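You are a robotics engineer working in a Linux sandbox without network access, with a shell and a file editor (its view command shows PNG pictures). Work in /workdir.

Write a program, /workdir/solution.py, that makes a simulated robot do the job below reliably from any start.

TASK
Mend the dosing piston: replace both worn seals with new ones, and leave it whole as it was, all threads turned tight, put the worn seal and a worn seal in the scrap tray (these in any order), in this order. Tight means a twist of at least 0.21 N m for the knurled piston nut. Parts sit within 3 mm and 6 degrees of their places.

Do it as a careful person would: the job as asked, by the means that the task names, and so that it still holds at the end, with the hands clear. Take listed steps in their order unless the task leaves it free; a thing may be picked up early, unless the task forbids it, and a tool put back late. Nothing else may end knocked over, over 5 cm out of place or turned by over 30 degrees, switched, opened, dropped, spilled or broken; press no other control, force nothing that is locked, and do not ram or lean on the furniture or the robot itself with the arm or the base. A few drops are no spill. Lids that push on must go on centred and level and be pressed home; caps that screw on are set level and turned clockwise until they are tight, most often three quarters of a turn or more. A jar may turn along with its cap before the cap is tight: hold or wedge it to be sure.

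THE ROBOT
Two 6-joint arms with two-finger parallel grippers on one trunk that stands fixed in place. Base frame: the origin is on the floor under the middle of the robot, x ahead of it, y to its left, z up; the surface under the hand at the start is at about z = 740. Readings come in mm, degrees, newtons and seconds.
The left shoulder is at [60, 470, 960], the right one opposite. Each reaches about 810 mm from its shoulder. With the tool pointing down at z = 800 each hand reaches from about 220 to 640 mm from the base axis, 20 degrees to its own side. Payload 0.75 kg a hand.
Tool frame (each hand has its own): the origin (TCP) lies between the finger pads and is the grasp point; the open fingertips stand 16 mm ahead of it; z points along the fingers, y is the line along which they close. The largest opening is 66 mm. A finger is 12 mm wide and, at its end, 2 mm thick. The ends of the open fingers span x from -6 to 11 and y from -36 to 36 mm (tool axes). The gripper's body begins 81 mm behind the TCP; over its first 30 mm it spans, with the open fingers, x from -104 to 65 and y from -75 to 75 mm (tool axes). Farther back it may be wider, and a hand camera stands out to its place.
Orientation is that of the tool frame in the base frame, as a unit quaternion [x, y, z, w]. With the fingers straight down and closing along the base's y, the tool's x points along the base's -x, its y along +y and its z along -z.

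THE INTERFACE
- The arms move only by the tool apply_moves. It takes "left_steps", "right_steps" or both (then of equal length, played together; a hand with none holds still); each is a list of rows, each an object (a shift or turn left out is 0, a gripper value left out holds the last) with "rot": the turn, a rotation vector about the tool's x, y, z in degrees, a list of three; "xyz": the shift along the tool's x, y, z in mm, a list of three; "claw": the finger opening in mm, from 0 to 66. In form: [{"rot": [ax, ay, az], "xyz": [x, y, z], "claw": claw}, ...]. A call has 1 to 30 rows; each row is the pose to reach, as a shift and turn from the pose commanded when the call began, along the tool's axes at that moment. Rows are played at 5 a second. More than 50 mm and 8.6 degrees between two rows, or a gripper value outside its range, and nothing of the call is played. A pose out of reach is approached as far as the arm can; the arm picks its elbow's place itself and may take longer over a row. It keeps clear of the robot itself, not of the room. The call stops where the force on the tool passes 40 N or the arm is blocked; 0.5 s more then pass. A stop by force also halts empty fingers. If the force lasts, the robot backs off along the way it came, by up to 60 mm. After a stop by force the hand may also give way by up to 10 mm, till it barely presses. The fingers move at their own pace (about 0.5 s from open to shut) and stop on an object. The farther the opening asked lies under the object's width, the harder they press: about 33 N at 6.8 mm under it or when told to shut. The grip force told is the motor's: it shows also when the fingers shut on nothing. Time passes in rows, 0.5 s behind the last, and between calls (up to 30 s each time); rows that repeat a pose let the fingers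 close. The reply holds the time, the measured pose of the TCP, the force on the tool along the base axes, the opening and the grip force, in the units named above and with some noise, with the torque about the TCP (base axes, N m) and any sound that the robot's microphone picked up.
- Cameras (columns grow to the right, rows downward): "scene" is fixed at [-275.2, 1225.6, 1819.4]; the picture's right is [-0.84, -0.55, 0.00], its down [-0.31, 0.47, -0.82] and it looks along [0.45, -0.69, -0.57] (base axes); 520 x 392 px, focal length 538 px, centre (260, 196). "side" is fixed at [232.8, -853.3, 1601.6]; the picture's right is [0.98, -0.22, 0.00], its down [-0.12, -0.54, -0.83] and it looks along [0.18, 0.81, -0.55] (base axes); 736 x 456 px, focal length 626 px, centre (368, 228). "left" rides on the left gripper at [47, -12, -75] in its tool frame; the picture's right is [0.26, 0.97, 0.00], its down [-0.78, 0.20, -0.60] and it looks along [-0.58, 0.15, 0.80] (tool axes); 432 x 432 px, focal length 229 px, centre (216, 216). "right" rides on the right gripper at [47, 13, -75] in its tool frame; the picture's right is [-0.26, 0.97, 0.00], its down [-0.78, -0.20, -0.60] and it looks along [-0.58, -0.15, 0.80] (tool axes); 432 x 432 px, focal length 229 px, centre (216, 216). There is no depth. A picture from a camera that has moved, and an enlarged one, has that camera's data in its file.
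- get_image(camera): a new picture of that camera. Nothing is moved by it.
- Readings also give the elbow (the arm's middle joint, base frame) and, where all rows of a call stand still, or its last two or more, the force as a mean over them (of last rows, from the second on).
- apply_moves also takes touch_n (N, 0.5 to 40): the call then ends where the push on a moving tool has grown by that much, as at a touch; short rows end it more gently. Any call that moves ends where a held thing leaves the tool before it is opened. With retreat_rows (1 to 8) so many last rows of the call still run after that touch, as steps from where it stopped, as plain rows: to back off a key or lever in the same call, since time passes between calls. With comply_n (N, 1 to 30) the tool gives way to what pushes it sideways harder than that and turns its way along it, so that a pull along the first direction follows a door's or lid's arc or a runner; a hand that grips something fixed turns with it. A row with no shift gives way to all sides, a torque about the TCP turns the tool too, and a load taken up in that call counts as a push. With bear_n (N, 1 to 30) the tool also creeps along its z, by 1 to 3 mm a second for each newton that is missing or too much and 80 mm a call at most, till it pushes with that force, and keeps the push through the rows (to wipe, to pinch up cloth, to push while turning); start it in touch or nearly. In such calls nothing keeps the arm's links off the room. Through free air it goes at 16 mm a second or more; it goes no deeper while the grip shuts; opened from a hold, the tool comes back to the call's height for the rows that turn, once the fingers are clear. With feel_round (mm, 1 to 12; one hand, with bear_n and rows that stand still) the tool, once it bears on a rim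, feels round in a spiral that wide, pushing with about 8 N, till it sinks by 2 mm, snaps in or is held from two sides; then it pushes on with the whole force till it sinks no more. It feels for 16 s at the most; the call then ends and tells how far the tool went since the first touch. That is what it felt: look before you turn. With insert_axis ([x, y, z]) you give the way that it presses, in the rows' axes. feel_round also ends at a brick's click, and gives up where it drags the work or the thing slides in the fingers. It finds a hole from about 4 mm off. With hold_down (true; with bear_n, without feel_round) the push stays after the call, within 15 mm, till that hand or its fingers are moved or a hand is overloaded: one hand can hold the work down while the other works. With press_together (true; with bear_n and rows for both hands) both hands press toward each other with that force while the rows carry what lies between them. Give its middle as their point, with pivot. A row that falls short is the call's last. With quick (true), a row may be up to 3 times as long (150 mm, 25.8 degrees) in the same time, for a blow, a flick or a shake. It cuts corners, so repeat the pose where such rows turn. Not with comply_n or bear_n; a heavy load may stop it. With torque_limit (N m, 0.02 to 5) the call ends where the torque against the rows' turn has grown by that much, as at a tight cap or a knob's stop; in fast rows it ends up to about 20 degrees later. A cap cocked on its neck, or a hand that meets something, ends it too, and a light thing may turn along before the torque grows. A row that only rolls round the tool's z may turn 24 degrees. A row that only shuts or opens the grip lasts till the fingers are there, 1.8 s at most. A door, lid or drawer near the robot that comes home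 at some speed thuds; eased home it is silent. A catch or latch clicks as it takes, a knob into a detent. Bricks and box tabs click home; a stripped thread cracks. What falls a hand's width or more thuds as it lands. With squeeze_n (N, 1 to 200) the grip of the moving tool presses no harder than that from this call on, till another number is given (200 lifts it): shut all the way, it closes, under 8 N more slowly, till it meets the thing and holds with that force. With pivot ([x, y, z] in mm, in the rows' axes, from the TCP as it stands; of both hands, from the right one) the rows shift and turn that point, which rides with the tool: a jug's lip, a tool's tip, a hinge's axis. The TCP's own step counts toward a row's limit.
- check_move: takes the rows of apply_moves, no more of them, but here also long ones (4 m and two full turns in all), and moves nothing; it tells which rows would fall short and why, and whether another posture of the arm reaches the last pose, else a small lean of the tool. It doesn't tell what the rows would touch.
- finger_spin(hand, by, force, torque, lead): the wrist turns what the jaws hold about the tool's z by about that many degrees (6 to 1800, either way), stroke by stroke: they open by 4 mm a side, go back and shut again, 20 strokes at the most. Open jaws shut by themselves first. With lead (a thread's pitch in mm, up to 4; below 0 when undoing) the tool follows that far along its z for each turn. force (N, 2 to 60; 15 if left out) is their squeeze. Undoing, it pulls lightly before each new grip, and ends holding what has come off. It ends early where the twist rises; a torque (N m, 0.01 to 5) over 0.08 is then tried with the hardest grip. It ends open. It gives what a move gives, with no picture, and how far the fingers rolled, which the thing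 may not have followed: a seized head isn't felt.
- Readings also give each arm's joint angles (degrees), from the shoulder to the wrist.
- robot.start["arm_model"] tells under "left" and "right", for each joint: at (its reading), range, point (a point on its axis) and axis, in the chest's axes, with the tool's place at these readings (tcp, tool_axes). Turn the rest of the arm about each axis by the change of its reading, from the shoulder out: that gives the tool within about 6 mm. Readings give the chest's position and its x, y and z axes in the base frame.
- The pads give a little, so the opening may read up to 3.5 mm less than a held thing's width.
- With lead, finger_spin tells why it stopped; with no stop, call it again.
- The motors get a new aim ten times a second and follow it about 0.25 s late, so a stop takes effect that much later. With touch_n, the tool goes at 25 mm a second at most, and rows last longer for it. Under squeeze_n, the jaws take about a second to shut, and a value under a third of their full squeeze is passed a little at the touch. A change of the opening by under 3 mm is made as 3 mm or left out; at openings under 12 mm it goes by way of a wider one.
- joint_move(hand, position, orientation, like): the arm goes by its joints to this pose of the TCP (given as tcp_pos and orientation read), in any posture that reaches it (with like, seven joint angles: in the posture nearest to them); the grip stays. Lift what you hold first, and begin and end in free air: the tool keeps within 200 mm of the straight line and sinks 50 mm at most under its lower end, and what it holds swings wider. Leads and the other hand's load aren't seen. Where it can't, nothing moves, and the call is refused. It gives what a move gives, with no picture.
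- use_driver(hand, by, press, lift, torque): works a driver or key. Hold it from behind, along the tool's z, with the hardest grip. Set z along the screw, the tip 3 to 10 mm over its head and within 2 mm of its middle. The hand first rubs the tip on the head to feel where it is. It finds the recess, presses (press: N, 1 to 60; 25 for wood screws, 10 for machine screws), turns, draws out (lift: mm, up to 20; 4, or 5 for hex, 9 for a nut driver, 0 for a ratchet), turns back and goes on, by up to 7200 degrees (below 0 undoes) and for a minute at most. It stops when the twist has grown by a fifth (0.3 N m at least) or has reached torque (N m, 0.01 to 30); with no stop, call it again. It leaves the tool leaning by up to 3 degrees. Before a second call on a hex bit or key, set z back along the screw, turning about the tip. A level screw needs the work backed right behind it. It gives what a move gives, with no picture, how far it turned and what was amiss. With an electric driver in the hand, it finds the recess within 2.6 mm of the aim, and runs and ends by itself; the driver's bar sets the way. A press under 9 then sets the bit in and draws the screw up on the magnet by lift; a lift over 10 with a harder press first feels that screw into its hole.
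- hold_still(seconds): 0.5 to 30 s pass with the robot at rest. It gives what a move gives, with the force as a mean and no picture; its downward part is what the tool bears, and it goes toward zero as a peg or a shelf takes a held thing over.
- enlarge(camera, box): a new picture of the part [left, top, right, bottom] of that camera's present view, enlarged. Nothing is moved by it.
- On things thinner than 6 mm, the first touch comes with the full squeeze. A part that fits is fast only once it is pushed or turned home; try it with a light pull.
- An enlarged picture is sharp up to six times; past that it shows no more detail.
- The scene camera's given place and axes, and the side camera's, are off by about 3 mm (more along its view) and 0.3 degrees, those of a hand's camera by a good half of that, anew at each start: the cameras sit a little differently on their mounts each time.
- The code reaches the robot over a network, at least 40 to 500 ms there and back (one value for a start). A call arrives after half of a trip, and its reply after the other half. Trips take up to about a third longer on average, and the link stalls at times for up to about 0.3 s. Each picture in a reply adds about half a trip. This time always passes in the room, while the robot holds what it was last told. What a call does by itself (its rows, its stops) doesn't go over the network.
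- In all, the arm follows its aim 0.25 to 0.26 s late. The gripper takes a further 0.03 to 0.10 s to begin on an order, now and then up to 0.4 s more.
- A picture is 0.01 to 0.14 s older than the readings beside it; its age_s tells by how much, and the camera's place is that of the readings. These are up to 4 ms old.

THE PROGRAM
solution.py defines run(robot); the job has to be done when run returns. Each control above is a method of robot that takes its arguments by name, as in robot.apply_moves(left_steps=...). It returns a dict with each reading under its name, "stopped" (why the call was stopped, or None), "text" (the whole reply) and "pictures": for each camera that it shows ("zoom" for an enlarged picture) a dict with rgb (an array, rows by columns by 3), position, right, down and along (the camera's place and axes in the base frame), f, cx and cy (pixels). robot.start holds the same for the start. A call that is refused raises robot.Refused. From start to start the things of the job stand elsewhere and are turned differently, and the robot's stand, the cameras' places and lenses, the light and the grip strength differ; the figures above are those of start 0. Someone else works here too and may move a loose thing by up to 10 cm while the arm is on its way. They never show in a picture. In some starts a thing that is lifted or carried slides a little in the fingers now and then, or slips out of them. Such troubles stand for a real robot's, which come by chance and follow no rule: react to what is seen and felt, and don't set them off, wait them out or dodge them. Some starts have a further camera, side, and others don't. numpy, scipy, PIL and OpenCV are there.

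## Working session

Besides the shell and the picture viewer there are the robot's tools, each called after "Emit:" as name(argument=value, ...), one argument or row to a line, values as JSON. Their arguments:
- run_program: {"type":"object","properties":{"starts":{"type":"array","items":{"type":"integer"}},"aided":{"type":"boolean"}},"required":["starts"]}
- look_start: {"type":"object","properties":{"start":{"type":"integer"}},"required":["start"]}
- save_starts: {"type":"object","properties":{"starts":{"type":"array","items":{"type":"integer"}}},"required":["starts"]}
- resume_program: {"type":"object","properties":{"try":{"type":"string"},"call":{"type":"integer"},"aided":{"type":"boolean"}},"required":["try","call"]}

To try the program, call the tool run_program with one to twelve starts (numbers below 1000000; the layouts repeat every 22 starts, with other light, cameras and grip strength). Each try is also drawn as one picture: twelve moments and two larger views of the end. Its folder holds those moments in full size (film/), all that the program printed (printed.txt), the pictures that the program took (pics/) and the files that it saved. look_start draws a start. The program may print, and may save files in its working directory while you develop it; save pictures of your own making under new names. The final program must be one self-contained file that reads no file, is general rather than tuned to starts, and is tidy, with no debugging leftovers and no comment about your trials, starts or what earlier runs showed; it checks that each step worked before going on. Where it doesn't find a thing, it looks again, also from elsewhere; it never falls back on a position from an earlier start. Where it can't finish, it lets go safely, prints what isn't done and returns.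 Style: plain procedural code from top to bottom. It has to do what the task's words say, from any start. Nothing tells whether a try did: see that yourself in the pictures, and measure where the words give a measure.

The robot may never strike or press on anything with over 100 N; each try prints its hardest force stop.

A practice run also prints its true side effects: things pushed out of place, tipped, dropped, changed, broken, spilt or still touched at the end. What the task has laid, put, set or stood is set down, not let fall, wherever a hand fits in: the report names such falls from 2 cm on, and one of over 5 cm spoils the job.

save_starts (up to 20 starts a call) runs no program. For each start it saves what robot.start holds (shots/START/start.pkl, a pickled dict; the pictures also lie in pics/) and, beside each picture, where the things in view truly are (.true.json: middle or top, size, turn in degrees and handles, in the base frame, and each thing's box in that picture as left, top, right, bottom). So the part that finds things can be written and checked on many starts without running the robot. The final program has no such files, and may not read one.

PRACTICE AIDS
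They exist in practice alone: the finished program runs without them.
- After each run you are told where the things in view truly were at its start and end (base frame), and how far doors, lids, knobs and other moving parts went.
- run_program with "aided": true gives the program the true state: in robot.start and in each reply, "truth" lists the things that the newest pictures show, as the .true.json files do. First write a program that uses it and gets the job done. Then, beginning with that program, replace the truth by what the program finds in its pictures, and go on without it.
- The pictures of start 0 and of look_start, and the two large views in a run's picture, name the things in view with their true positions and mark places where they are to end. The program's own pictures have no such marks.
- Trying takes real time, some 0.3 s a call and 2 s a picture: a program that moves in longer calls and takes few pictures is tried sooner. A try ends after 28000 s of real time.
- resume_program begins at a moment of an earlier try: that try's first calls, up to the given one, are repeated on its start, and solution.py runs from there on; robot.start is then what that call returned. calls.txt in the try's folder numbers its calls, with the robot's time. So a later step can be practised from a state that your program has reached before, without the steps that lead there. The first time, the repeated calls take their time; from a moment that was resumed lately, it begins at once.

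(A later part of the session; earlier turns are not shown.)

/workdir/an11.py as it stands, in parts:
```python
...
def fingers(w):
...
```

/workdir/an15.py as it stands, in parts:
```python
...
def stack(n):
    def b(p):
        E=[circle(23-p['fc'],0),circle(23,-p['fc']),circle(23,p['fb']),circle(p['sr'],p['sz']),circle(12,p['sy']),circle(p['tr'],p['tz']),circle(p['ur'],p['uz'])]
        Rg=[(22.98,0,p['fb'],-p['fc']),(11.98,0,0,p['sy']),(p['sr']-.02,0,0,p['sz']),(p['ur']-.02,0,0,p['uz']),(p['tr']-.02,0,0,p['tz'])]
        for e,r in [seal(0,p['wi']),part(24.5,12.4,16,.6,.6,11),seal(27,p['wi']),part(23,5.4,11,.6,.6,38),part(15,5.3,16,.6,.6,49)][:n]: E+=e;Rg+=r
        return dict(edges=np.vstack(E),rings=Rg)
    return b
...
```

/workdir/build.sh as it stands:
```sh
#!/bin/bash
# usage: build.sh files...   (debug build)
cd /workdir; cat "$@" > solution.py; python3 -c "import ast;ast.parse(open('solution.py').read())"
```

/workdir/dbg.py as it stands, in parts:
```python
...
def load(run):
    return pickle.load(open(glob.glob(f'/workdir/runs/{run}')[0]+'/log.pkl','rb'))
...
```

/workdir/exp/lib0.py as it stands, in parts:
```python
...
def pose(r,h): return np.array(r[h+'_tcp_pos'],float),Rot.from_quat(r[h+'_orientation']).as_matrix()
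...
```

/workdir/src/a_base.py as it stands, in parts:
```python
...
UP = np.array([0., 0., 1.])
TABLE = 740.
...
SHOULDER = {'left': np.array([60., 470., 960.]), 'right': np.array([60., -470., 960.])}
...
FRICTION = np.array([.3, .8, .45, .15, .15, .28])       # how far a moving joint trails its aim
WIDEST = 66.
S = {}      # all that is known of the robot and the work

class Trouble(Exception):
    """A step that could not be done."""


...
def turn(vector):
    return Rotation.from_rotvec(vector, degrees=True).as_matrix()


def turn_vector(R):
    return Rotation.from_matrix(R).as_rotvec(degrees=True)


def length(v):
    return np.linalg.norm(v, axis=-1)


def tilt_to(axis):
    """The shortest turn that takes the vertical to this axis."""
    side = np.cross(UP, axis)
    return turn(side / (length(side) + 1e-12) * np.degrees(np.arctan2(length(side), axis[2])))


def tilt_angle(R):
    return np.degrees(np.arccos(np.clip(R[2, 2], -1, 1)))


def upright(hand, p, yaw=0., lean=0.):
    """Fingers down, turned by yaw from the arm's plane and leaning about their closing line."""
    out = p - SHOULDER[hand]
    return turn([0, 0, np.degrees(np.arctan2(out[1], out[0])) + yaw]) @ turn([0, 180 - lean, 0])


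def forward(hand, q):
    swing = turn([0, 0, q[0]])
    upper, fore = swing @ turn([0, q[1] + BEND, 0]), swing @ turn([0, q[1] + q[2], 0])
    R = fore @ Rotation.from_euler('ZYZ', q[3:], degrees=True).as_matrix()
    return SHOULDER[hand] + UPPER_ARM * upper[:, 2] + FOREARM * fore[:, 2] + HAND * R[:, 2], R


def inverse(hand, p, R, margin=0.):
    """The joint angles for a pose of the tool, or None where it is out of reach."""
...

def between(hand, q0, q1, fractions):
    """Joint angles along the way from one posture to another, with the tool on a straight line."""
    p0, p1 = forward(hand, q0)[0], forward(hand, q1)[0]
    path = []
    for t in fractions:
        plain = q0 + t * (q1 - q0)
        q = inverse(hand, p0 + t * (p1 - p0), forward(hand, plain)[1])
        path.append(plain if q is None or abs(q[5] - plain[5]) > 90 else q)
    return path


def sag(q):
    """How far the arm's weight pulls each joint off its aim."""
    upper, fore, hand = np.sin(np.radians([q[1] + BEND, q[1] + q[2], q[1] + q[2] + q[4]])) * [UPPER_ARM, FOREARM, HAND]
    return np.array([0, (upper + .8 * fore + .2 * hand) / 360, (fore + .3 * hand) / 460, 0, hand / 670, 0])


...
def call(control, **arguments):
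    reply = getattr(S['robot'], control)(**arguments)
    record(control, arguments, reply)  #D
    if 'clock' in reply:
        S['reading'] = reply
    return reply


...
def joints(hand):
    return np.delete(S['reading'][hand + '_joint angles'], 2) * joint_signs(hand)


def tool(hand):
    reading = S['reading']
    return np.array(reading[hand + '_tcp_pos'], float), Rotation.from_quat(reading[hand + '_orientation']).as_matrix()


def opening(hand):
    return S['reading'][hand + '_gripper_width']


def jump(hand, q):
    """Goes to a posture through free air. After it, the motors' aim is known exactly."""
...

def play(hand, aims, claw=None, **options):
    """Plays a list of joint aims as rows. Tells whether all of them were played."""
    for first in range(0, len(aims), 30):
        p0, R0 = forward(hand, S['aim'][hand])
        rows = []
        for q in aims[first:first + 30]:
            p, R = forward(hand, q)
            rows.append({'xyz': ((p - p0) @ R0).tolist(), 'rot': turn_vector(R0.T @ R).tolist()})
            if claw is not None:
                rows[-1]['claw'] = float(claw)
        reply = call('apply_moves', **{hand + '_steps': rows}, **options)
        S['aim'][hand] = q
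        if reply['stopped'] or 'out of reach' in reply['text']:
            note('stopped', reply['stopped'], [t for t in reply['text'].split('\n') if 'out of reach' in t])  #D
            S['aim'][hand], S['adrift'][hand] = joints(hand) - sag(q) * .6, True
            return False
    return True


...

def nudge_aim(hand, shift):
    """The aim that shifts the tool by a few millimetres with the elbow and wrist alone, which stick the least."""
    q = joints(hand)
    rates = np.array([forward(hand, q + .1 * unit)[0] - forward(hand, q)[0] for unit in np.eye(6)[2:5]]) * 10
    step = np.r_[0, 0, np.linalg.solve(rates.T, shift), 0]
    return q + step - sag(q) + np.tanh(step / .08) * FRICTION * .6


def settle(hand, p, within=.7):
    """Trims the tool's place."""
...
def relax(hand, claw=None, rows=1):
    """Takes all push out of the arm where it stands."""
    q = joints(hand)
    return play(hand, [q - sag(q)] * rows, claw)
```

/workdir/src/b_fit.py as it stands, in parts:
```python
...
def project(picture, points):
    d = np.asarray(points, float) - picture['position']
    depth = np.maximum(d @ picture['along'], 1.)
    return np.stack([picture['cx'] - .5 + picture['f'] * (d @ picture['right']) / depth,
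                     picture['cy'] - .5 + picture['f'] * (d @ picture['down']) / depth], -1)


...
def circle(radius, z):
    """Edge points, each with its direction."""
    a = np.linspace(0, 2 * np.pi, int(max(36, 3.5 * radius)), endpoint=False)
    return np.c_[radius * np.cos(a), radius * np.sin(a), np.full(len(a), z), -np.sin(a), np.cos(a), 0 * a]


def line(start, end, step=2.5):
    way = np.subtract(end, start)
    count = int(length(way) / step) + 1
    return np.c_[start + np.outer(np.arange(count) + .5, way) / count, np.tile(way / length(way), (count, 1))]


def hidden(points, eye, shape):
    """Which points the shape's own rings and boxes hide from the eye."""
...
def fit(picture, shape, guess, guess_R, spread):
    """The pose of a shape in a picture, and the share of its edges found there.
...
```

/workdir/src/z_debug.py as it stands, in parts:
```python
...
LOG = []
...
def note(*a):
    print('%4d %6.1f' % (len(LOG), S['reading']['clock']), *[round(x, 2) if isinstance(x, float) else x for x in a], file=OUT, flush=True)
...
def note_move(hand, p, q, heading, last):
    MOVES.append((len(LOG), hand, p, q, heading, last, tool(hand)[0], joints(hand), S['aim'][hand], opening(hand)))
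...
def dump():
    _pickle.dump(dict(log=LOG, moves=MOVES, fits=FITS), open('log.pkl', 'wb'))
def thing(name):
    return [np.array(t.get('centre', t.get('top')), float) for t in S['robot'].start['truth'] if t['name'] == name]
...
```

View /workdir/v/a.jpg

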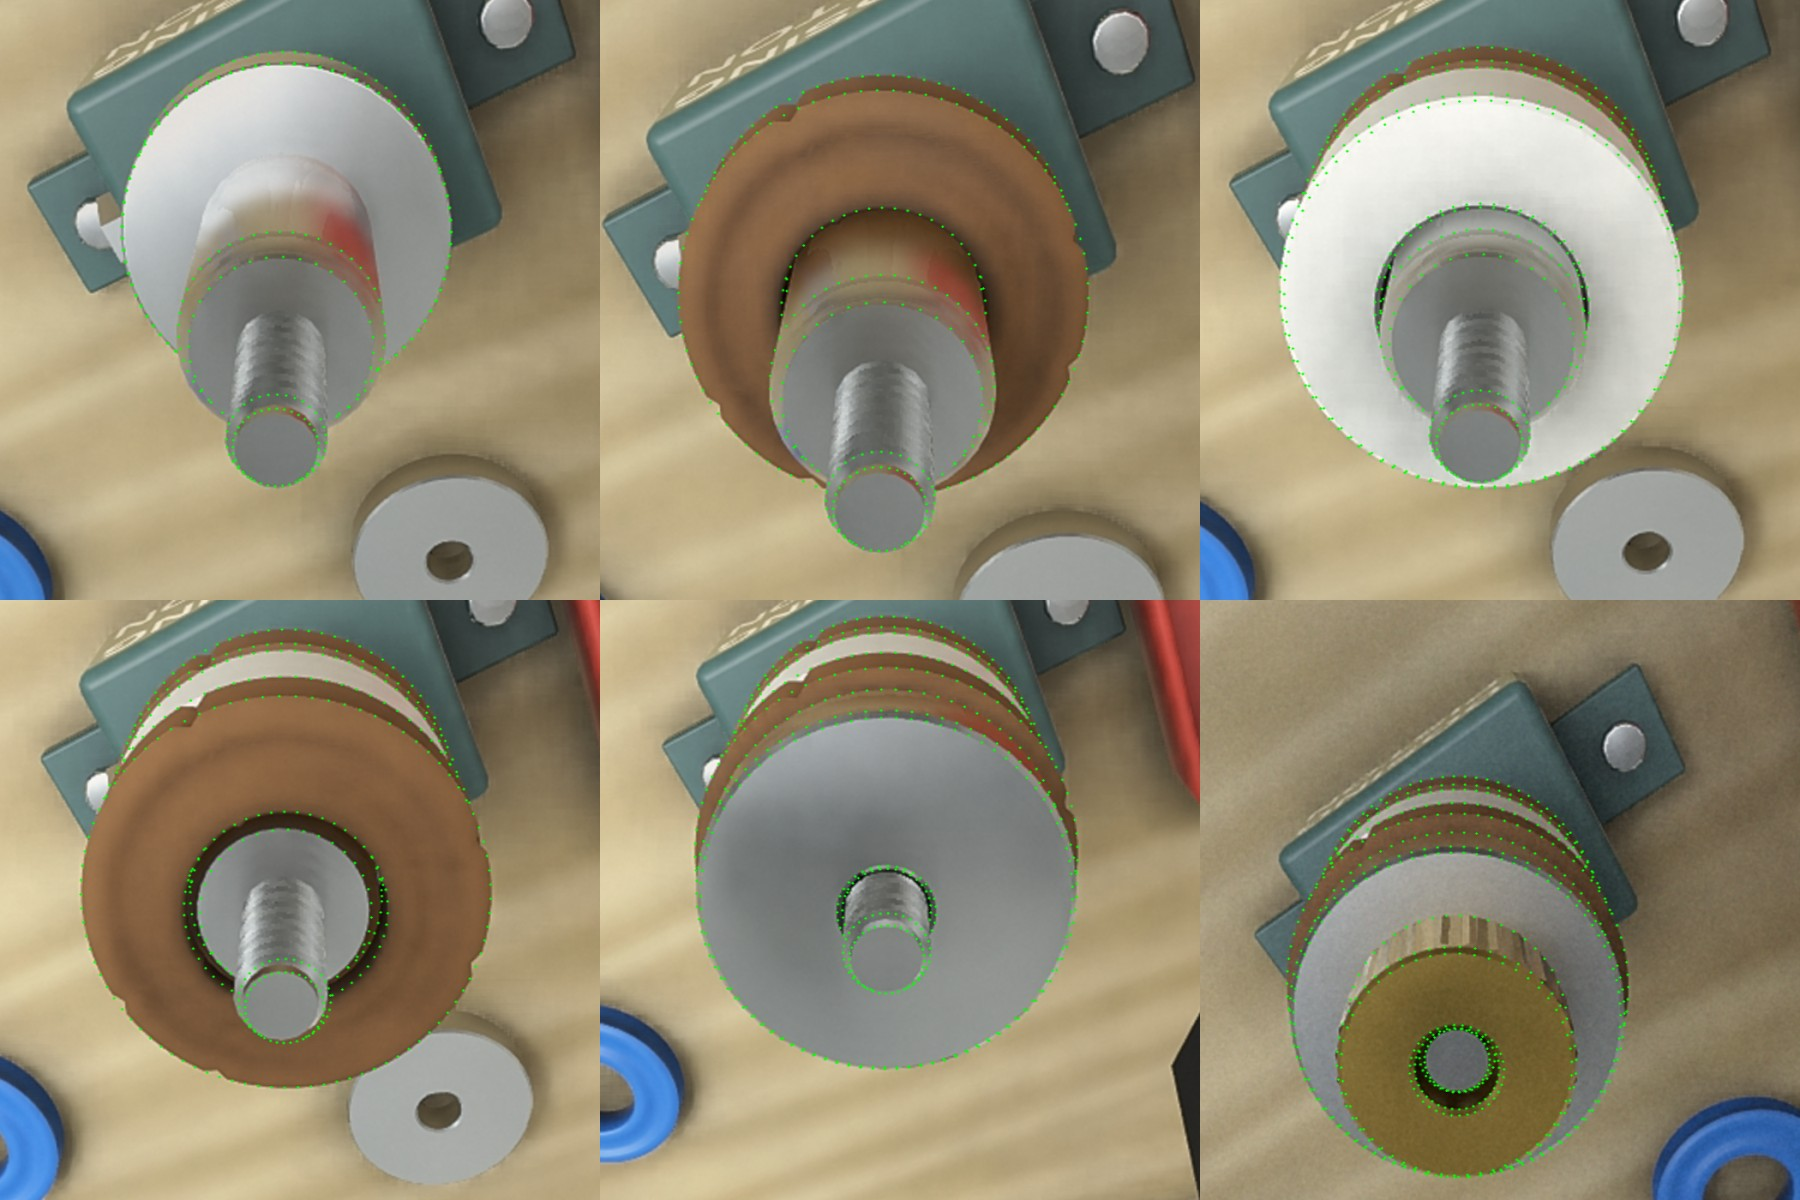

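```bash
cd /workdir; python3 - <<'E'
s=open('src/a_base.py').read()
s=s.replace('''class Trouble(Exception):
    """A step that could not be done."""
''','''class Trouble(Exception):
    """A step that could not be done."""
''')
s=s.replace('''def upright(hand, p, yaw=0., lean=0.):
    """Fingers down, turned by yaw from the arm's plane and leaning about their closing line."""
    out = p - SHOULDER[hand]
    return turn([0, 0, np.degrees(np.arctan2(out[1], out[0])) + yaw]) @ turn([0, 180 - lean, 0])
''','''def arm_axes(hand, p):
    """Outward, sideways and up, for an arm that reaches toward p."""
    out = p - SHOULDER[hand]
    return turn([0, 0, np.degrees(np.arctan2(out[1], out[0]))])


def upright(hand, p, yaw=0.):
    """Fingers down, turned by yaw from the arm's plane."""
    return arm_axes(hand, p) @ turn([0, 0, yaw]) @ turn([0, 180, 0])
''')
s=s.replace('''def between(hand''','''def levelling(hand, p):
    """The turn from the tool's orientation as it is read to the true one, as last measured by the camera."""
    axes = arm_axes(hand, p)
    return axes @ S['tilt'][hand] @ axes.T


def posture(hand, p, R, margin=0.):
    return inverse(hand, p, levelling(hand, p).T @ R, margin)


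def leaned(hand, p, R, margin=3.):
    """This orientation, leaning outward no more than it takes to reach p."""
    for lean in np.arange(0, 60, .5):
        tried = turn(arm_axes(hand, p)[:, 1] * -lean) @ R
        if posture(hand, p, tried, margin) is not None:
            return tried
    raise Trouble('a place is out of reach')


def between(hand''')
s=s.replace('''def opening(hand)''','''def pose(hand):
    p, R = tool(hand)
    return p, levelling(hand, p) @ R


def opening(hand)''')
a=s.index('def play(hand'); b=s.index('def nudge_aim')
s=s[:a]+'''def send(hand, rows, aim, claw, options):
    """Plays rows that end at this aim. Tells whether all of them were played."""
    if claw is not None:
        rows = [dict(row, claw=float(claw)) for row in rows]
    reply = call('apply_moves', **{hand + '_steps': rows}, **options)
    whole = not reply['stopped'] and 'out of reach' not in reply['text']
    if whole:
        S['aim'][hand] = aim
    else:
        note('STOPPED', reply['stopped'], [t for t in reply['text'].split('\\n') if 'out of reach' in t])  #D
        S['aim'][hand], S['adrift'][hand] = joints(hand) - sag(aim) * .6, True
    if S['held'] and S['held']['hand'] == hand and opening(hand) < S['held']['width'] - 6:
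        raise Trouble('the %s slipped out of the fingers' % S['held']['part']['kind'])
    return whole


def play(hand, aims, claw=None, **options):
    """Plays a list of joint aims as rows."""
    for first in range(0, len(aims), 30):
        p0, R0 = forward(hand, S['aim'][hand])
        some = aims[first:first + 30]
        rows = [{'xyz': ((p - p0) @ R0).tolist(), 'rot': turn_vector(R0.T @ R).tolist()} for p, R in (forward(hand, q) for q in some)]
        if not send(hand, rows, some[-1], claw, options):
            return False
    return True


def roll(hand, angle, claw=None, step=23.5, **options):
    """Rolls the wrist alone to this joint angle."""
    by = angle - S['aim'][hand][5]
    rows = [{'rot': [0, 0, a]} for a in np.linspace(0, by, int(abs(by) / step) + 2)[1:].tolist()]
    return send(hand, rows, np.r_[S['aim'][hand][:5], angle], claw, options)


def glide(hand, p, R, claw=None, last=1.5, fastest=32.):
    """Moves the tool along a straight line, slowing down toward its end, with sag and friction allowed for."""
    q0, q1 = joints(hand), posture(hand, p, R)
    if q1 is None:
        raise Trouble('a pose is out of reach')
    way = max(length(p - pose(hand)[0]), 4.5 * length(q1[3:] - q0[3:]), 4.5 * length(turn_vector(R @ pose(hand)[1].T)), .1)
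    left, step = [0.], last
    while left[-1] + step < way * .97:
        left.append(left[-1] + step)
        step = min(fastest, 2 * step)
    aims, heading, mark = [], np.zeros(6), q0
    for q in between(hand, q0, q1, 1 - np.array(left[::-1]) / way):
        moved = np.abs(q - mark) > .08
        heading, mark = np.where(moved, np.sign(q - mark), heading), np.where(moved, q, mark)
        aims.append(q - sag(q) + heading * FRICTION)
    done = play(hand, aims, claw)
    note_move(hand, p, q1, heading, last)  #D
    return done


'''+s[b:]
open('src/a_base.py','w').write(s)
E
cat > src/c_look.py <<'E'


# ---------------------------------------------------------------- the shapes, and measuring them

# Outer radius, bore radius and height.
PARTS = {'new seal': (25, 12.3, 11), 'worn seal': (25, 12.5, 11), 'guide ring': (24.5, 12.4, 16),
         'follower plate': (23, 5.4, 11), 'nut': (15, 5.3, 16)}
WORN_STACK = ['worn seal', 'guide ring', 'worn seal', 'follower plate', 'nut']
NEW_STACK = ['new seal', 'guide ring', 'new seal', 'follower plate', 'nut']
FLANGE = 75.                        # the height of the piston's flange over the table; the others count from the flange
SEATS = (0, 11, 27, 38, 49, 65)
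SLEEVE, STUD = 37.2, 61.4
GOOD = .42                          # the share of an outline that has to be found


def turned_shape(circles, rings):
    return {'circles': circles, 'rings': rings, 'edges': np.vstack([circle(*c) for c in circles])}


def part_shape(kind, z=0.):
    outer, bore, height = PARTS[kind]
    rim = 1. if 'seal' in kind else .6
    circles = [(radius, z + h) for radius in (outer, bore) for h in (rim, height - rim)]
    rings = [(outer, bore, z + rim, z + height - rim)]
    if 'seal' not in kind:
        circles += [(outer - rim, z + height), (bore + rim, z + height)]
        rings += [(outer - rim, bore + rim, z, z + height)]
    return turned_shape(circles, rings)


def piston_shape(count, nut_gap=0.):
    """The piston with this many parts on it."""
    circles = [(23, 0), (23, -8), (12, 33.3), (10.5, SLEEVE), (4.9, 59.8), (4.15, STUD)]
    rings = [(23, 0, -8, 0)] + [(radius, 0, 0, z) for radius, z in circles[2:]]
    for kind, seat in zip(NEW_STACK[:count], SEATS):
        part = part_shape(kind, seat + nut_gap * (kind == 'nut'))
        circles, rings = circles + part['circles'], rings + part['rings']
    return turned_shape(circles, rings)


def finger_corners(width, side):
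    """The corners of one finger in the tool's frame, from its tip backward."""
    return np.array([[x, side * (width / 2 + y), z]
                     for z, xs, ys in ((14.7, (-1.2, 8.9), (-.1, .4)), (-16.3, (-12, 14.6), (2.8, 15.6)), (-55, (-29, 29), (4, 26)))
                     for x in xs for y in ys])


def fingertip_shape(hand):
    edges = []
    for side in (-1, 1):
        corners = finger_corners(opening(hand), side)
        pairs = [(0, 2), (0, 4), (3, 7)] + [(2, 6)] * ((side == 1) == (hand == 'left'))
        edges += [line(corners[a], corners[b]) for a, b in pairs]
    return {'edges': np.vstack(edges)}


def placed(picture, p, R):
    """The picture with its camera shifted and turned."""
    return dict(picture, position=p + R @ picture['position'], **{axis: R @ picture[axis] for axis in ('right', 'down', 'along')})


def masked(picture, points):
    """The picture with the convex outline of these points marked as hidden."""
    mask = picture.get('mask', np.zeros(picture['rgb'].shape[:2], np.uint8)).copy()
    hull = cv2.convexHull(project(picture, points).clip(-9999, 9999).round().astype(np.int32))
    cv2.fillConvexPoly(mask, hull, 1)
    cv2.polylines(mask, [hull], True, 1, 5)
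    return dict(picture, mask=mask)


def snapshot(hand, point=None, half=45.):
    """A picture of the hand's camera, enlarged round a point if one is given. Its camera is in the tool's frame."""
    camera = S['camera'][hand]
    if point is None:
        picture = call('get_image', camera=hand)['pictures'][hand]
    else:
        view, size = placed(camera, *pose(hand)), camera['rgb'].shape[0]
        radius = np.clip(half * view['f'] / max((point - view['position']) @ view['along'], 1), size / 12, size / 2)
        centre = np.clip(project(view, point), radius, size - radius)
        picture = call('enlarge', camera=hand, box=np.r_[centre - radius, centre + radius].round().astype(int).tolist())['pictures']['zoom']
    picture['n'] = len(LOG)  #D
    return dict(picture, **{key: camera[key] for key in ('position', 'right', 'down', 'along')})


def look(hand, point=None, half=45.):
    """The same in the room's frame, with the fingers masked."""
    picture = snapshot(hand, point, half)
    for side in (-1, 1):
        corners = finger_corners(opening(hand), side)
        picture = masked(masked(picture, corners[:8]), corners[4:])
    return placed(picture, *pose(hand))


def align_camera(hand):
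    """Corrects the camera's place on the hand by where it sees the fingertips."""
    found = []
    for width in (34, 50, WIDEST):
        relax(hand, width, 3)
        p, R = pose(hand)
        shift, _, quality = fit(snapshot(hand, p + R @ [0, 0, 3], 50), fingertip_shape(hand), np.zeros(3), np.eye(3), [5, 5, 5, .4, .4, .4])
        note('  fingers', opening(hand), shift, quality)  #D
        found += [shift] * (quality > .6)
    if found:
        S['camera'][hand]['position'] -= np.median(found, 0)
        S['aligned'].add(hand)


def measure(hand, picture, shape, guess, spread):
    """The place of a thing that stands level, or None. The tilt that it seems to have is the hand's, and is noted."""
    place, R, quality = fit(picture, shape, guess, np.eye(3), [spread] * 2 + [min(spread, 10)] + [S['doubt'][hand]] * 2 + [0])
    note('  measure', place - guess, turn_vector(R)[:2], quality)  #D
    if quality < GOOD or tilt_angle(R) > S['doubt'][hand] + 2:
        return None
    p, back = pose(hand)[0], tilt_to(R[:, 2]).T
    axes = arm_axes(hand, p)
    S['tilt'][hand], S['doubt'][hand] = axes.T @ back @ axes @ S['tilt'][hand], 4.
    return p + back @ (place - p)


def measure_held(hand, picture):
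    """Finds how the part lies in the fingers. Gives the picture with the part masked."""
    held, (p, R) = S['held'], pose(hand)
    shape, (middle, axis) = part_shape(held['part']['kind']), held['grip']
    for spread in ([4, 4, 4, 8, 8, 0], [10, 10, 10, 25, 25, 0]):
        place, tilt, quality = fit(picture, shape, p + R @ middle, tilt_to(R @ axis), spread)
        note('  held', (place - p) @ R, (place - p) @ R - middle, np.degrees(tilt[:, 2] @ R)[:2], quality)  #D
        if quality > GOOD:
            held['grip'] = ((place - p) @ R, tilt[:, 2] @ R)
            return masked(picture, shape['edges'][:, :3] @ tilt.T + place)
    raise Trouble('the %s is not seen in the fingers' % held['part']['kind'])
E
cat > src/e_plan.py <<'E'


# ---------------------------------------------------------------- reach and room

CRUISE = 922.       # the height at which the hand and its load clear the piston
TRAY_HALF, TRAY_RIM, TRAY_FLOOR = np.array([70., 50.]), 28., 4.


def box_points(xs, ys, zs):
    return np.stack(np.meshgrid(*[np.linspace(a, b, int((b - a) / 12) + 2) for a, b in (xs, ys, zs)]), -1).reshape(-1, 3)


def hand_points(width):
    """Points all over the gripper, in the tool's frame: fingers, rail, camera, bracket and motor."""
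    points = [box_points((-29, 29), (-75, 75), (-102, -76)), box_points((20, 66), (-25, 25), (-98, -74)),
              box_points((-110, -35), (-25, 25), (-137, -96)), box_points((-36, 36), (-27, 27), (-200, -100))]
    for side in (-1, 1):
        corners = finger_corners(width, side)
        points += [np.linspace(corners[k], corners[k + 4], 6) for k in range(8)] + [corners[8:] - [0, 0, 12]]
    return np.vstack(points)


def clearance(points, ignore=None):
    """The least distance from these points to the things on the table and the robot's own platform."""
    height = points[:, 2] - TABLE
    posts = [(S['piston'], radius, top) for radius, top in ((58, 10), (39, 37), (25, FLANGE + SEATS[min(S['count'], 4)]), (14, FLANGE + SEATS[-1]))]
    posts += [(part['place'], PARTS[part['kind']][0], 17) for part in S['loose'] if part is not ignore]
    gaps = [np.maximum(length(points[:, :2] - place[:2]) - radius, height - top) for place, radius, top in posts]
    centre, axes = S['tray']
    gaps.append(np.maximum(np.abs((np.abs((points - centre) @ axes[:, :2]) - TRAY_HALF + 1.5).max(1)) - 1.5, height - TRAY_RIM))
    foot, behind = S['leaflet']
    gaps.append(np.maximum((foot - points) @ behind + .3 * height, height - 270))
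    gaps.append(np.maximum(points[:, 0] - 182, height - 95))
    return np.min(gaps)


def grip_for(kind, lean=0.):
    """Where a part's base and its axis lie in the tool's frame when it is taken with this lean."""
    sine, cosine = np.sin(np.radians(lean)), np.cos(np.radians(lean))
    axis = np.array([-sine, 0, -cosine])
    pad = np.array([0 if kind == 'nut' else 3.5, 0, 11.5])
    return pad - axis * (2.5 + .32 * PARTS[kind][2] + 3 * abs(sine)), axis


def holding_pose(hand, place, grip, yaw):
    """The pose in which a part that is held with this grip stands level at this place."""
    R = upright(hand, place, yaw)
    R = tilt_to(R @ grip[1]).T @ R
    return place - R @ grip[0], R


def wide_for(kind):
    return min(WIDEST, 2 * PARTS[kind][0] + 20)


def best_way(hand, place, grips, width, ignore=None):
    """The easiest grip and yaw for a part at this place, as (cost, grip, yaw). None if there is no room or reach."""
    ways = [(4 * np.degrees(np.arccos(-grip[1][2] * .99999)) + .15 * abs(yaw), grip, yaw) for grip in grips for yaw in range(-150, 151, 10)]
    body, best = hand_points(width), None
    for cost, grip, yaw in sorted(ways, key=lambda way: way[0]):
        if best and cost >= best[0]:
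            break
        p, R = holding_pose(hand, place, grip, yaw)
        if any(posture(hand, p + rise * UP, R, 4) is None for rise in (-5, 30)):
            continue
        room = clearance(body @ R.T + p, ignore)
        cost += 10 * max(0, 20 - room)
        if room > 3 and (not best or cost < best[0]):
            best = (cost, grip, yaw)
    return best


def rise(hand):
    """Goes straight up to the cruising height."""
    p, R = pose(hand)
    for height in (p[2] + 30, CRUISE):
        if pose(hand)[0][2] < min(height, CRUISE) - 10:
            above = np.r_[p[:2], min(height, CRUISE)]
            glide(hand, above, leaned(hand, above, R, 1), last=12)
    if S['adrift'][hand]:
        jump(hand, joints(hand))


def travel(hand, p, R, claw=None, last=3.):
    """Goes to a pose by way of the cruising height."""
    rise(hand)
    for goal in [np.r_[p[:2], CRUISE]] * int(p[2] < CRUISE - 30) + [p]:
        if not glide(hand, goal, leaned(hand, goal, R, 1), claw, last if goal is p else 12):
            raise Trouble('the arm was stopped on its way')
E
cat > src/f_task.py <<'E'


# ---------------------------------------------------------------- handling the parts

def grasp(hand, part, grip):
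    """Shuts the fingers on a part, and checks by their opening that it is the one."""
    relax(hand, 0, 4)
    note('  shut', opening(hand), S['reading'][hand + '_finger_force'])  #D
    if not -5 < opening(hand) - 2 * PARTS[part['kind']][0] < 1:
        raise Trouble('the fingers did not shut on the ' + part['kind'])
    S['held'] = {'hand': hand, 'part': part, 'grip': grip, 'width': opening(hand)}


def release(hand, width):
    S['held'] = None
    relax(hand)
    relax(hand, width, 2)


def see_piston(hand, yaw=0.):
    """Measures the piston's place from above, with whatever is held kept out of the line of sight."""
    top = S['piston'] + UP * STUD
    for yaw in (yaw, yaw + 60, yaw - 60):
        R = upright(hand, top, yaw)
        p = top + UP * 32 - R[:, 0] * (28 if S['held'] else 0)
        travel(hand, p, R)
        picture = look(hand, top + (p - top) * .3 * bool(S['held']) - UP * 12, 55 if S['held'] else 42)
        if S['held']:
            picture = measure_held(hand, picture)
        place = measure(hand, picture, piston_shape(S['count']), S['piston'], 10)
        if place is not None:
            S['piston'] = place
            return
    raise Trouble('the piston is not seen as it should be')


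def least_lean(hand, kind, place):
    """The grip with the least lean that reaches a part at this place."""
    for lean in range(20):
        grip = grip_for(kind, lean)
        if posture(hand, *holding_pose(hand, place, grip, 0), 1) is not None:
            return grip
    raise Trouble('the piston is out of reach')


def creep(hand, shift, steps):
    """Pushes the tool lightly along, step by step. Tells how far it went."""
    start = pose(hand)[0]
    for _ in range(steps):
        play(hand, [nudge_aim(hand, shift)])
    return (pose(hand)[0] - start) @ shift / length(shift)


def see_nut(hand, guess):
    place, _, quality = fit(look(hand, guess + UP * 12, 30), part_shape('nut'), guess, np.eye(3), [4, 4, 4, 2, 2, 0])
    note('  nut', place - S['piston'] - UP * SEATS[4], quality, pose(hand)[0] - S['piston'], np.degrees(pose(hand)[1][:2, 2]))  #D
    return place if quality > GOOD else guess


def undo_nut(hand):
    """Turns the nut off stroke by stroke, and ends holding it."""
    see_piston(hand)
    seat = place = S['piston'] + UP * SEATS[4]
    p, R = holding_pose(hand, seat, grip_for('nut'), 0)
    glide(hand, p, leaned(hand, p + UP * 10, R, 0), wide_for('nut'))
    for _ in range(14):
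        roll(hand, 150, 42)
        place = see_nut(hand, place)
        settle(hand, place + p - seat, 1.)
        grasp(hand, {'kind': 'nut'}, grip_for('nut'))
        roll(hand, -150)
        place = place + UP * 1.25
        note('  turned', joints(hand)[5], opening(hand))  #D
        if place[2] - seat[2] > 6.5:
            went = creep(hand, UP * 5, 2)
            note('  pulled', went)  #D
            if went > 5:
                S['count'] = 4
                return
        release(hand, 42)
    raise Trouble('the nut does not come off')


def take_off(hand):
    """Lifts the top part off the piston."""
    see_piston(hand)
    kind, seat = WORN_STACK[S['count'] - 1], S['piston'] + UP * SEATS[S['count'] - 1]
    grip = least_lean(hand, kind, S['piston'] + UP * (STUD + 5))
    p, R = holding_pose(hand, seat, grip, 0)
    glide(hand, p, R, wide_for(kind))
    settle(hand, p)
    grasp(hand, {'kind': kind}, grip)
    p = pose(hand)[0]
    glide(hand, p + UP * (STUD + 5 - SEATS[S['count'] - 1]), R, last=5, fastest=6)
    note('  lifted', pose(hand)[0] - p)  #D
    S['count'] -= 1


def set_down(hand, place, yaw, width):
    """Sets the held part down at this place."""
    held = S['held']
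    travel(hand, *holding_pose(hand, place + UP * 25, held['grip'], yaw))
    p, R = holding_pose(hand, place, held['grip'], yaw)
    glide(hand, p - UP * 4, R, last=2, fastest=8)
    note('  down', pose(hand)[0] - p)  #D
    held['part']['place'] = pose(hand)[0] + pose(hand)[1] @ held['grip'][0]
    S['loose'].append(held['part'])
    release(hand, width)


def park(hand):
    """Sets the held part down on a free spot of the table."""
    held = S['held']
    rise(hand)
    measure_held(hand, look(hand, pose(hand)[0] + UP * -10, 42))
    width = wide_for(held['part']['kind'])
    for spot in free_spots():
        way = best_way(hand, spot, [held['grip']], width)
        if way and way[0] < 60:
            note('park', held['part']['kind'], spot, way[0], way[2])  #D
            return set_down(hand, spot, way[2], width)
    raise Trouble('there is no free spot on the table')


def pick_up(hand, part, grips):
    """Takes a part from the table."""
    kind, width = part['kind'], wide_for(part['kind'])
    _, grip, yaw = best_way(hand, part['place'], grips, width, part)
    note('pick', kind, part['place'], _, np.degrees(grip[1][0]), yaw)  #D
    for height, spread in ((55, 22), (16, 5)):
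        p, R = holding_pose(hand, part['place'] + UP * height, grip, yaw)
        if height > 20:
            travel(hand, p, R, width)
        else:
            glide(hand, p, R)
        place = measure(hand, look(hand, part['place'] + UP * 8, 35 + spread), part_shape(kind), part['place'], spread)
        if place is None:
            raise Trouble('the %s is not where it was' % kind)
        part['place'] = place
    p, R = holding_pose(hand, part['place'], grip, yaw)
    glide(hand, p, R)
    settle(hand, p, 1.)
    grasp(hand, part, grip)
    S['loose'] = [other for other in S['loose'] if other is not part]


def put_on(hand):
    """Threads the held part onto the piston and presses it home."""
    see_piston(hand)
    kind, grip = S['held']['part']['kind'], S['held']['grip']
    entry = SLEEVE if PARTS[kind][1] > 10 else STUD
    yaw = 140 if kind == 'nut' else 0
    p, R = holding_pose(hand, S['piston'], grip, yaw)
    R = leaned(hand, p + UP * (STUD + 3), R, 0)
    p = S['piston'] - R @ grip[0]
    glide(hand, p + UP * (STUD + 12), leaned(hand, p + UP * (STUD + 12), R, 0), last=5)
    glide(hand, p + UP * (entry + 2.5), R, fastest=8)
    settle(hand, p + UP * (entry + 2.5), .5)
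    look(hand, S['piston'] + UP * entry, 45)  #D
    for _ in range(3):
        play(hand, [nudge_aim(hand, UP * -4)])
        note('  enter', pose(hand)[0] - p - UP * entry, S['reading'][hand + '_contact_force'])  #D
    if kind == 'nut':
        return
    seat = SEATS[S['count']]
    for depth in (0, -5, -10):
        glide(hand, np.r_[pose(hand)[0][:2], p[2] + seat + depth], R, last=2, fastest=5)
        note('  push', pose(hand)[0] - p - UP * seat, S['reading'][hand + '_contact_force'])  #D
    measure_held(hand, look(hand, S['piston'] + UP * (seat + 8), 42))
    release(hand, wide_for(kind))
    S['count'] += 1


def screw_on(hand):
    seat = S['piston'] + UP * SEATS[4]
    place = seat + UP * 9
    p, R = holding_pose(hand, seat, grip_for('nut'), 0)
    for _ in range(12):
        if place[2] - seat[2] > 2.5:
            roll(hand, 150)
        else:
            for angle in range(-100, 151, 50):
                whole = roll(hand, angle, step=5, torque_limit=.3)
                note('  slow', angle, joints(hand)[5], S['reading'][hand + '_ft_torque'], opening(hand))  #D
                if not whole:
                    for _ in range(5):  #D
                        roll(hand, S['aim'][hand][5] + 1.)  #D
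                        note('  more', S['aim'][hand][5], joints(hand)[5], S['reading'][hand + '_ft_torque'], opening(hand))  #D
                    release(hand, 50)
                    S['count'] = 5
                    return
        note('  turned', joints(hand)[5], opening(hand), pose(hand)[0] - p, S['reading'][hand + '_ft_torque'])  #D
        release(hand, 42)
        roll(hand, -150, 42)
        place = see_nut(hand, place - UP * 1.25)
        settle(hand, place + p - seat, 1.)
        grasp(hand, {'kind': 'nut'}, grip_for('nut'))
    raise Trouble('the nut does not go on')


def run(robot):
    S.update(robot=robot, reading=robot.start, aim={}, adrift={}, held=None, camera={}, aligned=set(), loose=[], count=5,
             tilt={hand: np.eye(3) for hand in SHOULDER}, doubt={hand: 8. for hand in SHOULDER})
    for hand in SHOULDER:
        p, R = tool(hand)
        S['camera'][hand] = placed(robot.start['pictures'][hand], -p @ R, R.T)
    try:
        hand = find_all()
        align_camera(hand)
        undo_nut(hand)
        park(hand)
        while S['count']:
            take_off(hand)
            park(hand)
        for kind in NEW_STACK:
            part = [part for part in S['loose'] if part['kind'] == kind][0]
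            pick_up(hand, part, [grip_for(kind, lean) for lean in range(0, 20, 2)])
            put_on(hand)
        screw_on(hand)
        see_piston(hand)
    except (Trouble, robot.Refused) as trouble:
        print('Not done:', trouble)
    finally:  #D
        dump()  #D
E
cat > exp/d_truth.py <<'E'


def find_all():
    T = S['robot'].start['truth']
    P = thing('guide ring')[0]; P[2] = 815; S['piston'] = P
    S['loose'] = [{'kind': 'new seal', 'place': np.r_[c[:2], TABLE]} for c in thing('new seal')]
    t = [t for t in T if t['name'] == 'scrap tray'][0]
    S['tray'] = (np.r_[t['centre'][:2], TABLE], turn([0, 0, t['yaw'] + 90]))
    S['leaflet'] = (P + [140, 0, -75], np.array([1., 0, 0]))
    h = min(SHOULDER, key=lambda x: length(P - SHOULDER[x])); o = 'right' if h == 'left' else 'left'
    p = SHOULDER[o] + [200, 0, 140]; jump(o, inverse(o, p, upright(o, p)))
    p = P + [0, 0, 150]; jump(h, inverse(h, p, leaned(h, p, upright(h, p))))
    S['piston'] = measure(h, look(h, P + UP * 40, 60), piston_shape(5), P, 22)
    return h


def free_spots():
    P = S['piston']
    spots = [np.r_[P[:2] + [x, y], P[2] - FLANGE] for x in range(-160, 60, 10) for y in range(-180, 190, 10)]
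    ok = [s for s in spots if length(s[:2] - P[:2]) > 120 and s[0] > 270 and all(length(s[:2] - q['place'][:2]) > 85 for q in S['loose'])
          and (np.abs((s - S['tray'][0]) @ S['tray'][1][:, :2]) - TRAY_HALF).max() > 50]
    return sorted(ok, key=lambda s: length(s - P))
E
cat > b1.sh <<'E'
./build.sh src/a_base.py src/b_fit.py src/c_look.py exp/d_truth.py src/e_plan.py src/f_task.py src/z_debug.py
E
bash b1.sh; python3 - <<'E'
import json,glob,numpy as np
for i in range(22):
    T=json.load(open(glob.glob(f'/workdir/shots/{i}/pics/*scene*.true.json')[0]))['things']
    g=lambda n:[tuple(int(x) for x in t['centre'][:2]) for t in T if t['name']==n]
    print(i,g('guide ring'),g('new seal'),g('scrap tray'),[t['yaw'] for t in T if t['name'] in('scrap tray','white spares box')])
E
```

```text
0 [(542, 163)] [(639, 78), (406, 1)] [(410, 182)] [-90.0, -119.0]
1 [(442, 163)] [(548, 206), (297, 55)] [(347, 263)] [-59.0]
2 [(392, 63)] [(363, -94), (466, -128)] [(410, 191)] [-90.0, -69.0]
3 [(392, 113)] [(293, 8), (316, 103)] [] [-90.0]
4 [(442, 113)] [(324, 54), (502, -10)] [] [-90.0]
5 [(392, 163)] [(447, 30), (473, 163)] [] [-90.0]
6 [(442, 113)] [(421, -54), (338, -4)] [(364, 200)] [-56.0, -90.0]
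7 [(427, -127)] [(321, -21), (356, -206)] [(515, -3)] [-140.0]
8 [(442, 63)] [(495, 131), (353, 77)] [(375, 199)] [-90.0]
9 [(392, -162)] [(274, -51), (432, -264)] [(424, -46)] [-125.0]
10 [(442, 113)] [(485, -15), (404, 12)] [(348, 220)] [-53.0]
11 [(492, 213)] [(379, 123), (501, 96)] [(383, 276)] [-120.0]
12 [(392, 113)] [(506, 133), (222, 6)] [(399, 245)] [-93.0]
13 [(392, 63)] [(274, 95), (442, -17)] [(336, 204)] [-82.0]
14 [(442, 163)] [(348, 156), (500, 74)] [] []
15 [(442, 113)] [(519, 170), (519, 35)] [(339, 225)] [-90.0, -116.0]
16 [(442, 13)] [(297, -35), (483, -130)] [(445, 146)] [-78.0]
17 [(492, 163)] [(442, -18), (571, 96)] [(529, 278)] [-121.0]
18 [(442, 13)] [(449, 129), (509, -140)] [(378, -144)] [76.0]
19 [(492, 213)] [(528, 32), (585, 144)] [(358, 277)] [60.0, -90.0]
20 [(442, 113)] [(275, 129), (458, -6)] [(450, 254)] [-90.0, -87.0]
21 [(392, 163)] [(465, 128), (454, 54)] [] [-90.0]
```

Emit:
run_program(
  starts=[6,10],
  aided=true,
)

```text
start 6: the program ran to its end; ended at 174 s after 114 calls; force stops 0; side effects: dp guide is still touched; picture: runs/014_start6/film.png
truly, at the start (base frame, mm): new seal middle [421.0, -54.0, 745.0], turned 124.0 degrees; guide ring middle [442.0, 113.0, 834.0], turned -90.0 degrees; new seal middle [338.0, -4.0, 745.0], turned 103.0 degrees; follower plate middle [442.0, 113.0, 858.0], turned -90.0 degrees; knurled piston nut middle [442.0, 113.0, 872.0], turned -90.0 degrees; worn seal middle [442.0, 113.0, 820.0], turned -90.0 degrees; worn seal middle [442.0, 113.0, 847.0], turned -90.0 degrees; scrap top [364.0, 200.0, 744.0], turned -56.0 degrees; white spares box left front ear middle [330.0, -165.0, 741.0], turned to -0.0 degrees (shut 90.0, open 0.0); white spares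 box left side middle [422.0, -165.0, 741.0], turned to -0.0 degrees (shut 90.0, open 0.0); scrap tray middle [364.0, 200.0, 754.0], turned -56.0 degrees; white spares box inner wall middle [273.0, -272.0, 741.0], turned to -0.0 degrees (shut 90.0, open 0.0); white spares box wall top middle [301.0, -272.0, 741.0], turned to -0.0 degrees (shut 90.0, open 0.0); white spares box front wall middle [330.0, -272.0, 741.0], turned to -0.0 degrees (shut 90.0, open 0.0); white spares box left back ear middle [514.0, -166.0, 741.0], turned to 0.0 degrees (shut 90.0, open 0.0); white spares box middle [422.0, -272.0, 741.0], turned -90.0 degrees
truly, at the end (base frame, mm): new seal middle [421.0, -54.0, 745.0], turned 124.0 degrees; guide ring middle [442.0, 113.0, 909.0], turned -90.0 degrees; new seal middle [338.0, -4.0, 745.0], turned 103.0 degrees; follower plate middle [292.0, 84.0, 745.0], turned -145.0 degrees; knurled piston nut middle [494.0, 232.0, 748.0], turned 72.0 degrees; worn seal middle [442.0, 113.0, 820.0], turned -90.0 degrees; worn seal middle [301.0, 284.0, 745.0], turned -94.0 degrees; scrap top [364.0, 200.0, 744.0], turned -56.0 degrees; scrap tray middle [364.0, 200.0, 754.0], turned -56.0 degrees; piston leaflet middle [664.0, 105.0, 873.0], turned -87.0 degrees; white spares box left side middle [422.0, -165.0, 741.0], turned to -0.0 degrees (shut 90.0, open 0.0); coil plug middle [377.0, 393.0, 754.0], turned -90.0 degrees; white spares box left back ear middle [514.0, -166.0, 741.0], turned to 0.0 degrees (shut 90.0, open 0.0); bronze silencer middle [454.0, 417.0, 770.0], turned -90.0 degrees; pressure gauge middle [510.0, 417.0, 778.0], turned -90.0 degrees; white spares box left front ear middle [330.0, -165.0, 741.0], turned to -0.0 degrees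 (shut 90.0, open 0.0)
truly, parts that move: white spares box left front ear turns from 90 (shut) to 0 (open) degrees: -0 at the start, -0 to -0 on the way, -0 at the end; white spares box left side turns from 90 (shut) to 0 (open) degrees: -0 at the start, -0 to -0 on the way, -0 at the end; white spares box inner wall turns from 90 (shut) to 0 (open) degrees: -0 at the start, -0 to -0 on the way, -0 at the end; white spares box wall top turns from 90 (shut) to 0 (open) degrees: -0 at the start, -0 to -0 on the way, -0 at the end; white spares box front wall turns from 90 (shut) to 0 (open) degrees: -0 at the start, -0 to -0 on the way, -0 at the end; white spares box left back ear turns from 90 (shut) to 0 (open) degrees: 0 at the start, 0 to 0 on the way, 0 at the end; white spares box right front ear turns from 90 (shut) to 0 (open) degrees: -0 at the start, -0 to -0 on the way, -0 at the end; white spares box right side turns from 90 (shut) to 0 (open) degrees: -0 at the start, -0 to -0 on the way, -0 at the end
Not done: there is no free spot on the table

start 10: the program ran to its end; ended at 127 s after 97 calls; force stops 0; side effects: dp plate is still touched; picture: runs/014_start10/film.png
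truly, at the start (base frame, mm): new seal middle [485.0, -15.0, 745.0], turned -97.0 degrees; guide ring middle [442.0, 113.0, 834.0], turned -90.0 degrees; new seal middle [404.0, 12.0, 745.0], turned -171.0 degrees; follower plate middle [442.0, 113.0, 858.0], turned -90.0 degrees; knurled piston nut middle [442.0, 113.0, 872.0], turned -90.0 degrees; worn seal middle [442.0, 113.0, 820.0], turned -90.0 degrees; worn seal middle [442.0, 113.0, 847.0], turned -90.0 degrees; scrap top [348.0, 220.0, 744.0], turned -53.0 degrees; scrap tray middle [348.0, 220.0, 754.0], turned -53.0 degrees; white spares box left front ear middle [330.0, -165.0, 741.0], turned to -0.0 degrees (shut 90.0, open 0.0); coil plug middle [377.0, 393.0, 754.0], turned -90.0 degrees; knurled coil nut middle [312.0, 393.0, 748.0], turned 90.0 degrees; bronze silencer middle [454.0, 417.0, 770.0], turned -90.0 degrees; white spares box left side middle [422.0, -165.0, 741.0], turned to -0.0 degrees (shut 90.0, open 0.0); pressure gauge middle [510.0, 417.0, 778.0], turned -90.0 degrees; coil plug middle [377.0, 453.0, 754.0], turned -90.0 degrees
truly, at the end (base frame, mm): new seal middle [485.0, -15.0, 745.0], turned -97.0 degrees; guide ring middle [442.0, 112.0, 834.0], turned -90.0 degrees; new seal middle [404.0, 12.0, 745.0], turned -171.0 degrees; follower plate middle [441.0, 114.0, 907.0], turned -90.0 degrees; knurled piston nut middle [333.0, 61.0, 748.0], turned -32.0 degrees; worn seal middle [442.0, 112.0, 820.0], turned -90.0 degrees; worn seal middle [442.0, 112.0, 847.0], turned -90.0 degrees; scrap top [348.0, 220.0, 744.0], turned -53.0 degrees; scrap tray middle [348.0, 220.0, 754.0], turned -53.0 degrees; piston leaflet middle [718.0, 109.0, 873.0], turned -94.0 degrees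; white spares box left side middle [422.0, -165.0, 741.0], turned to -0.0 degrees (shut 90.0, open 0.0); coil plug middle [377.0, 393.0, 754.0], turned -90.0 degrees; white spares box left back ear middle [514.0, -166.0, 741.0], turned to 0.0 degrees (shut 90.0, open 0.0); bronze silencer middle [454.0, 417.0, 770.0], turned -90.0 degrees; pressure gauge middle [510.0, 417.0, 778.0], turned -90.0 degrees; white spares box left front ear middle [330.0, -165.0, 741.0], turned to -0.0 degrees (shut 90.0, open 0.0)
truly, parts that move: white spares box left front ear turns from 90 (shut) to 0 (open) degrees: -0 at the start, -0 to -0 on the way, -0 at the end; white spares box left side turns from 90 (shut) to 0 (open) degrees: -0 at the start, -0 to -0 on the way, -0 at the end; white spares box right front ear turns from 90 (shut) to 0 (open) degrees: -0 at the start, -0 to -0 on the way, -0 at the end; white spares box left back ear turns from 90 (shut) to 0 (open) degrees: 0 at the start, 0 to 0 on the way, 0 at the end; white spares box front wall turns from 90 (shut) to 0 (open) degrees: -0 at the start, -0 to -0 on the way, -0 at the end; white spares box wall top turns from 90 (shut) to 0 (open) degrees: -0 at the start, -0 to -0 on the way, -0 at the end
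Not done: row 1 steps farther than a row can; nothing moved
```

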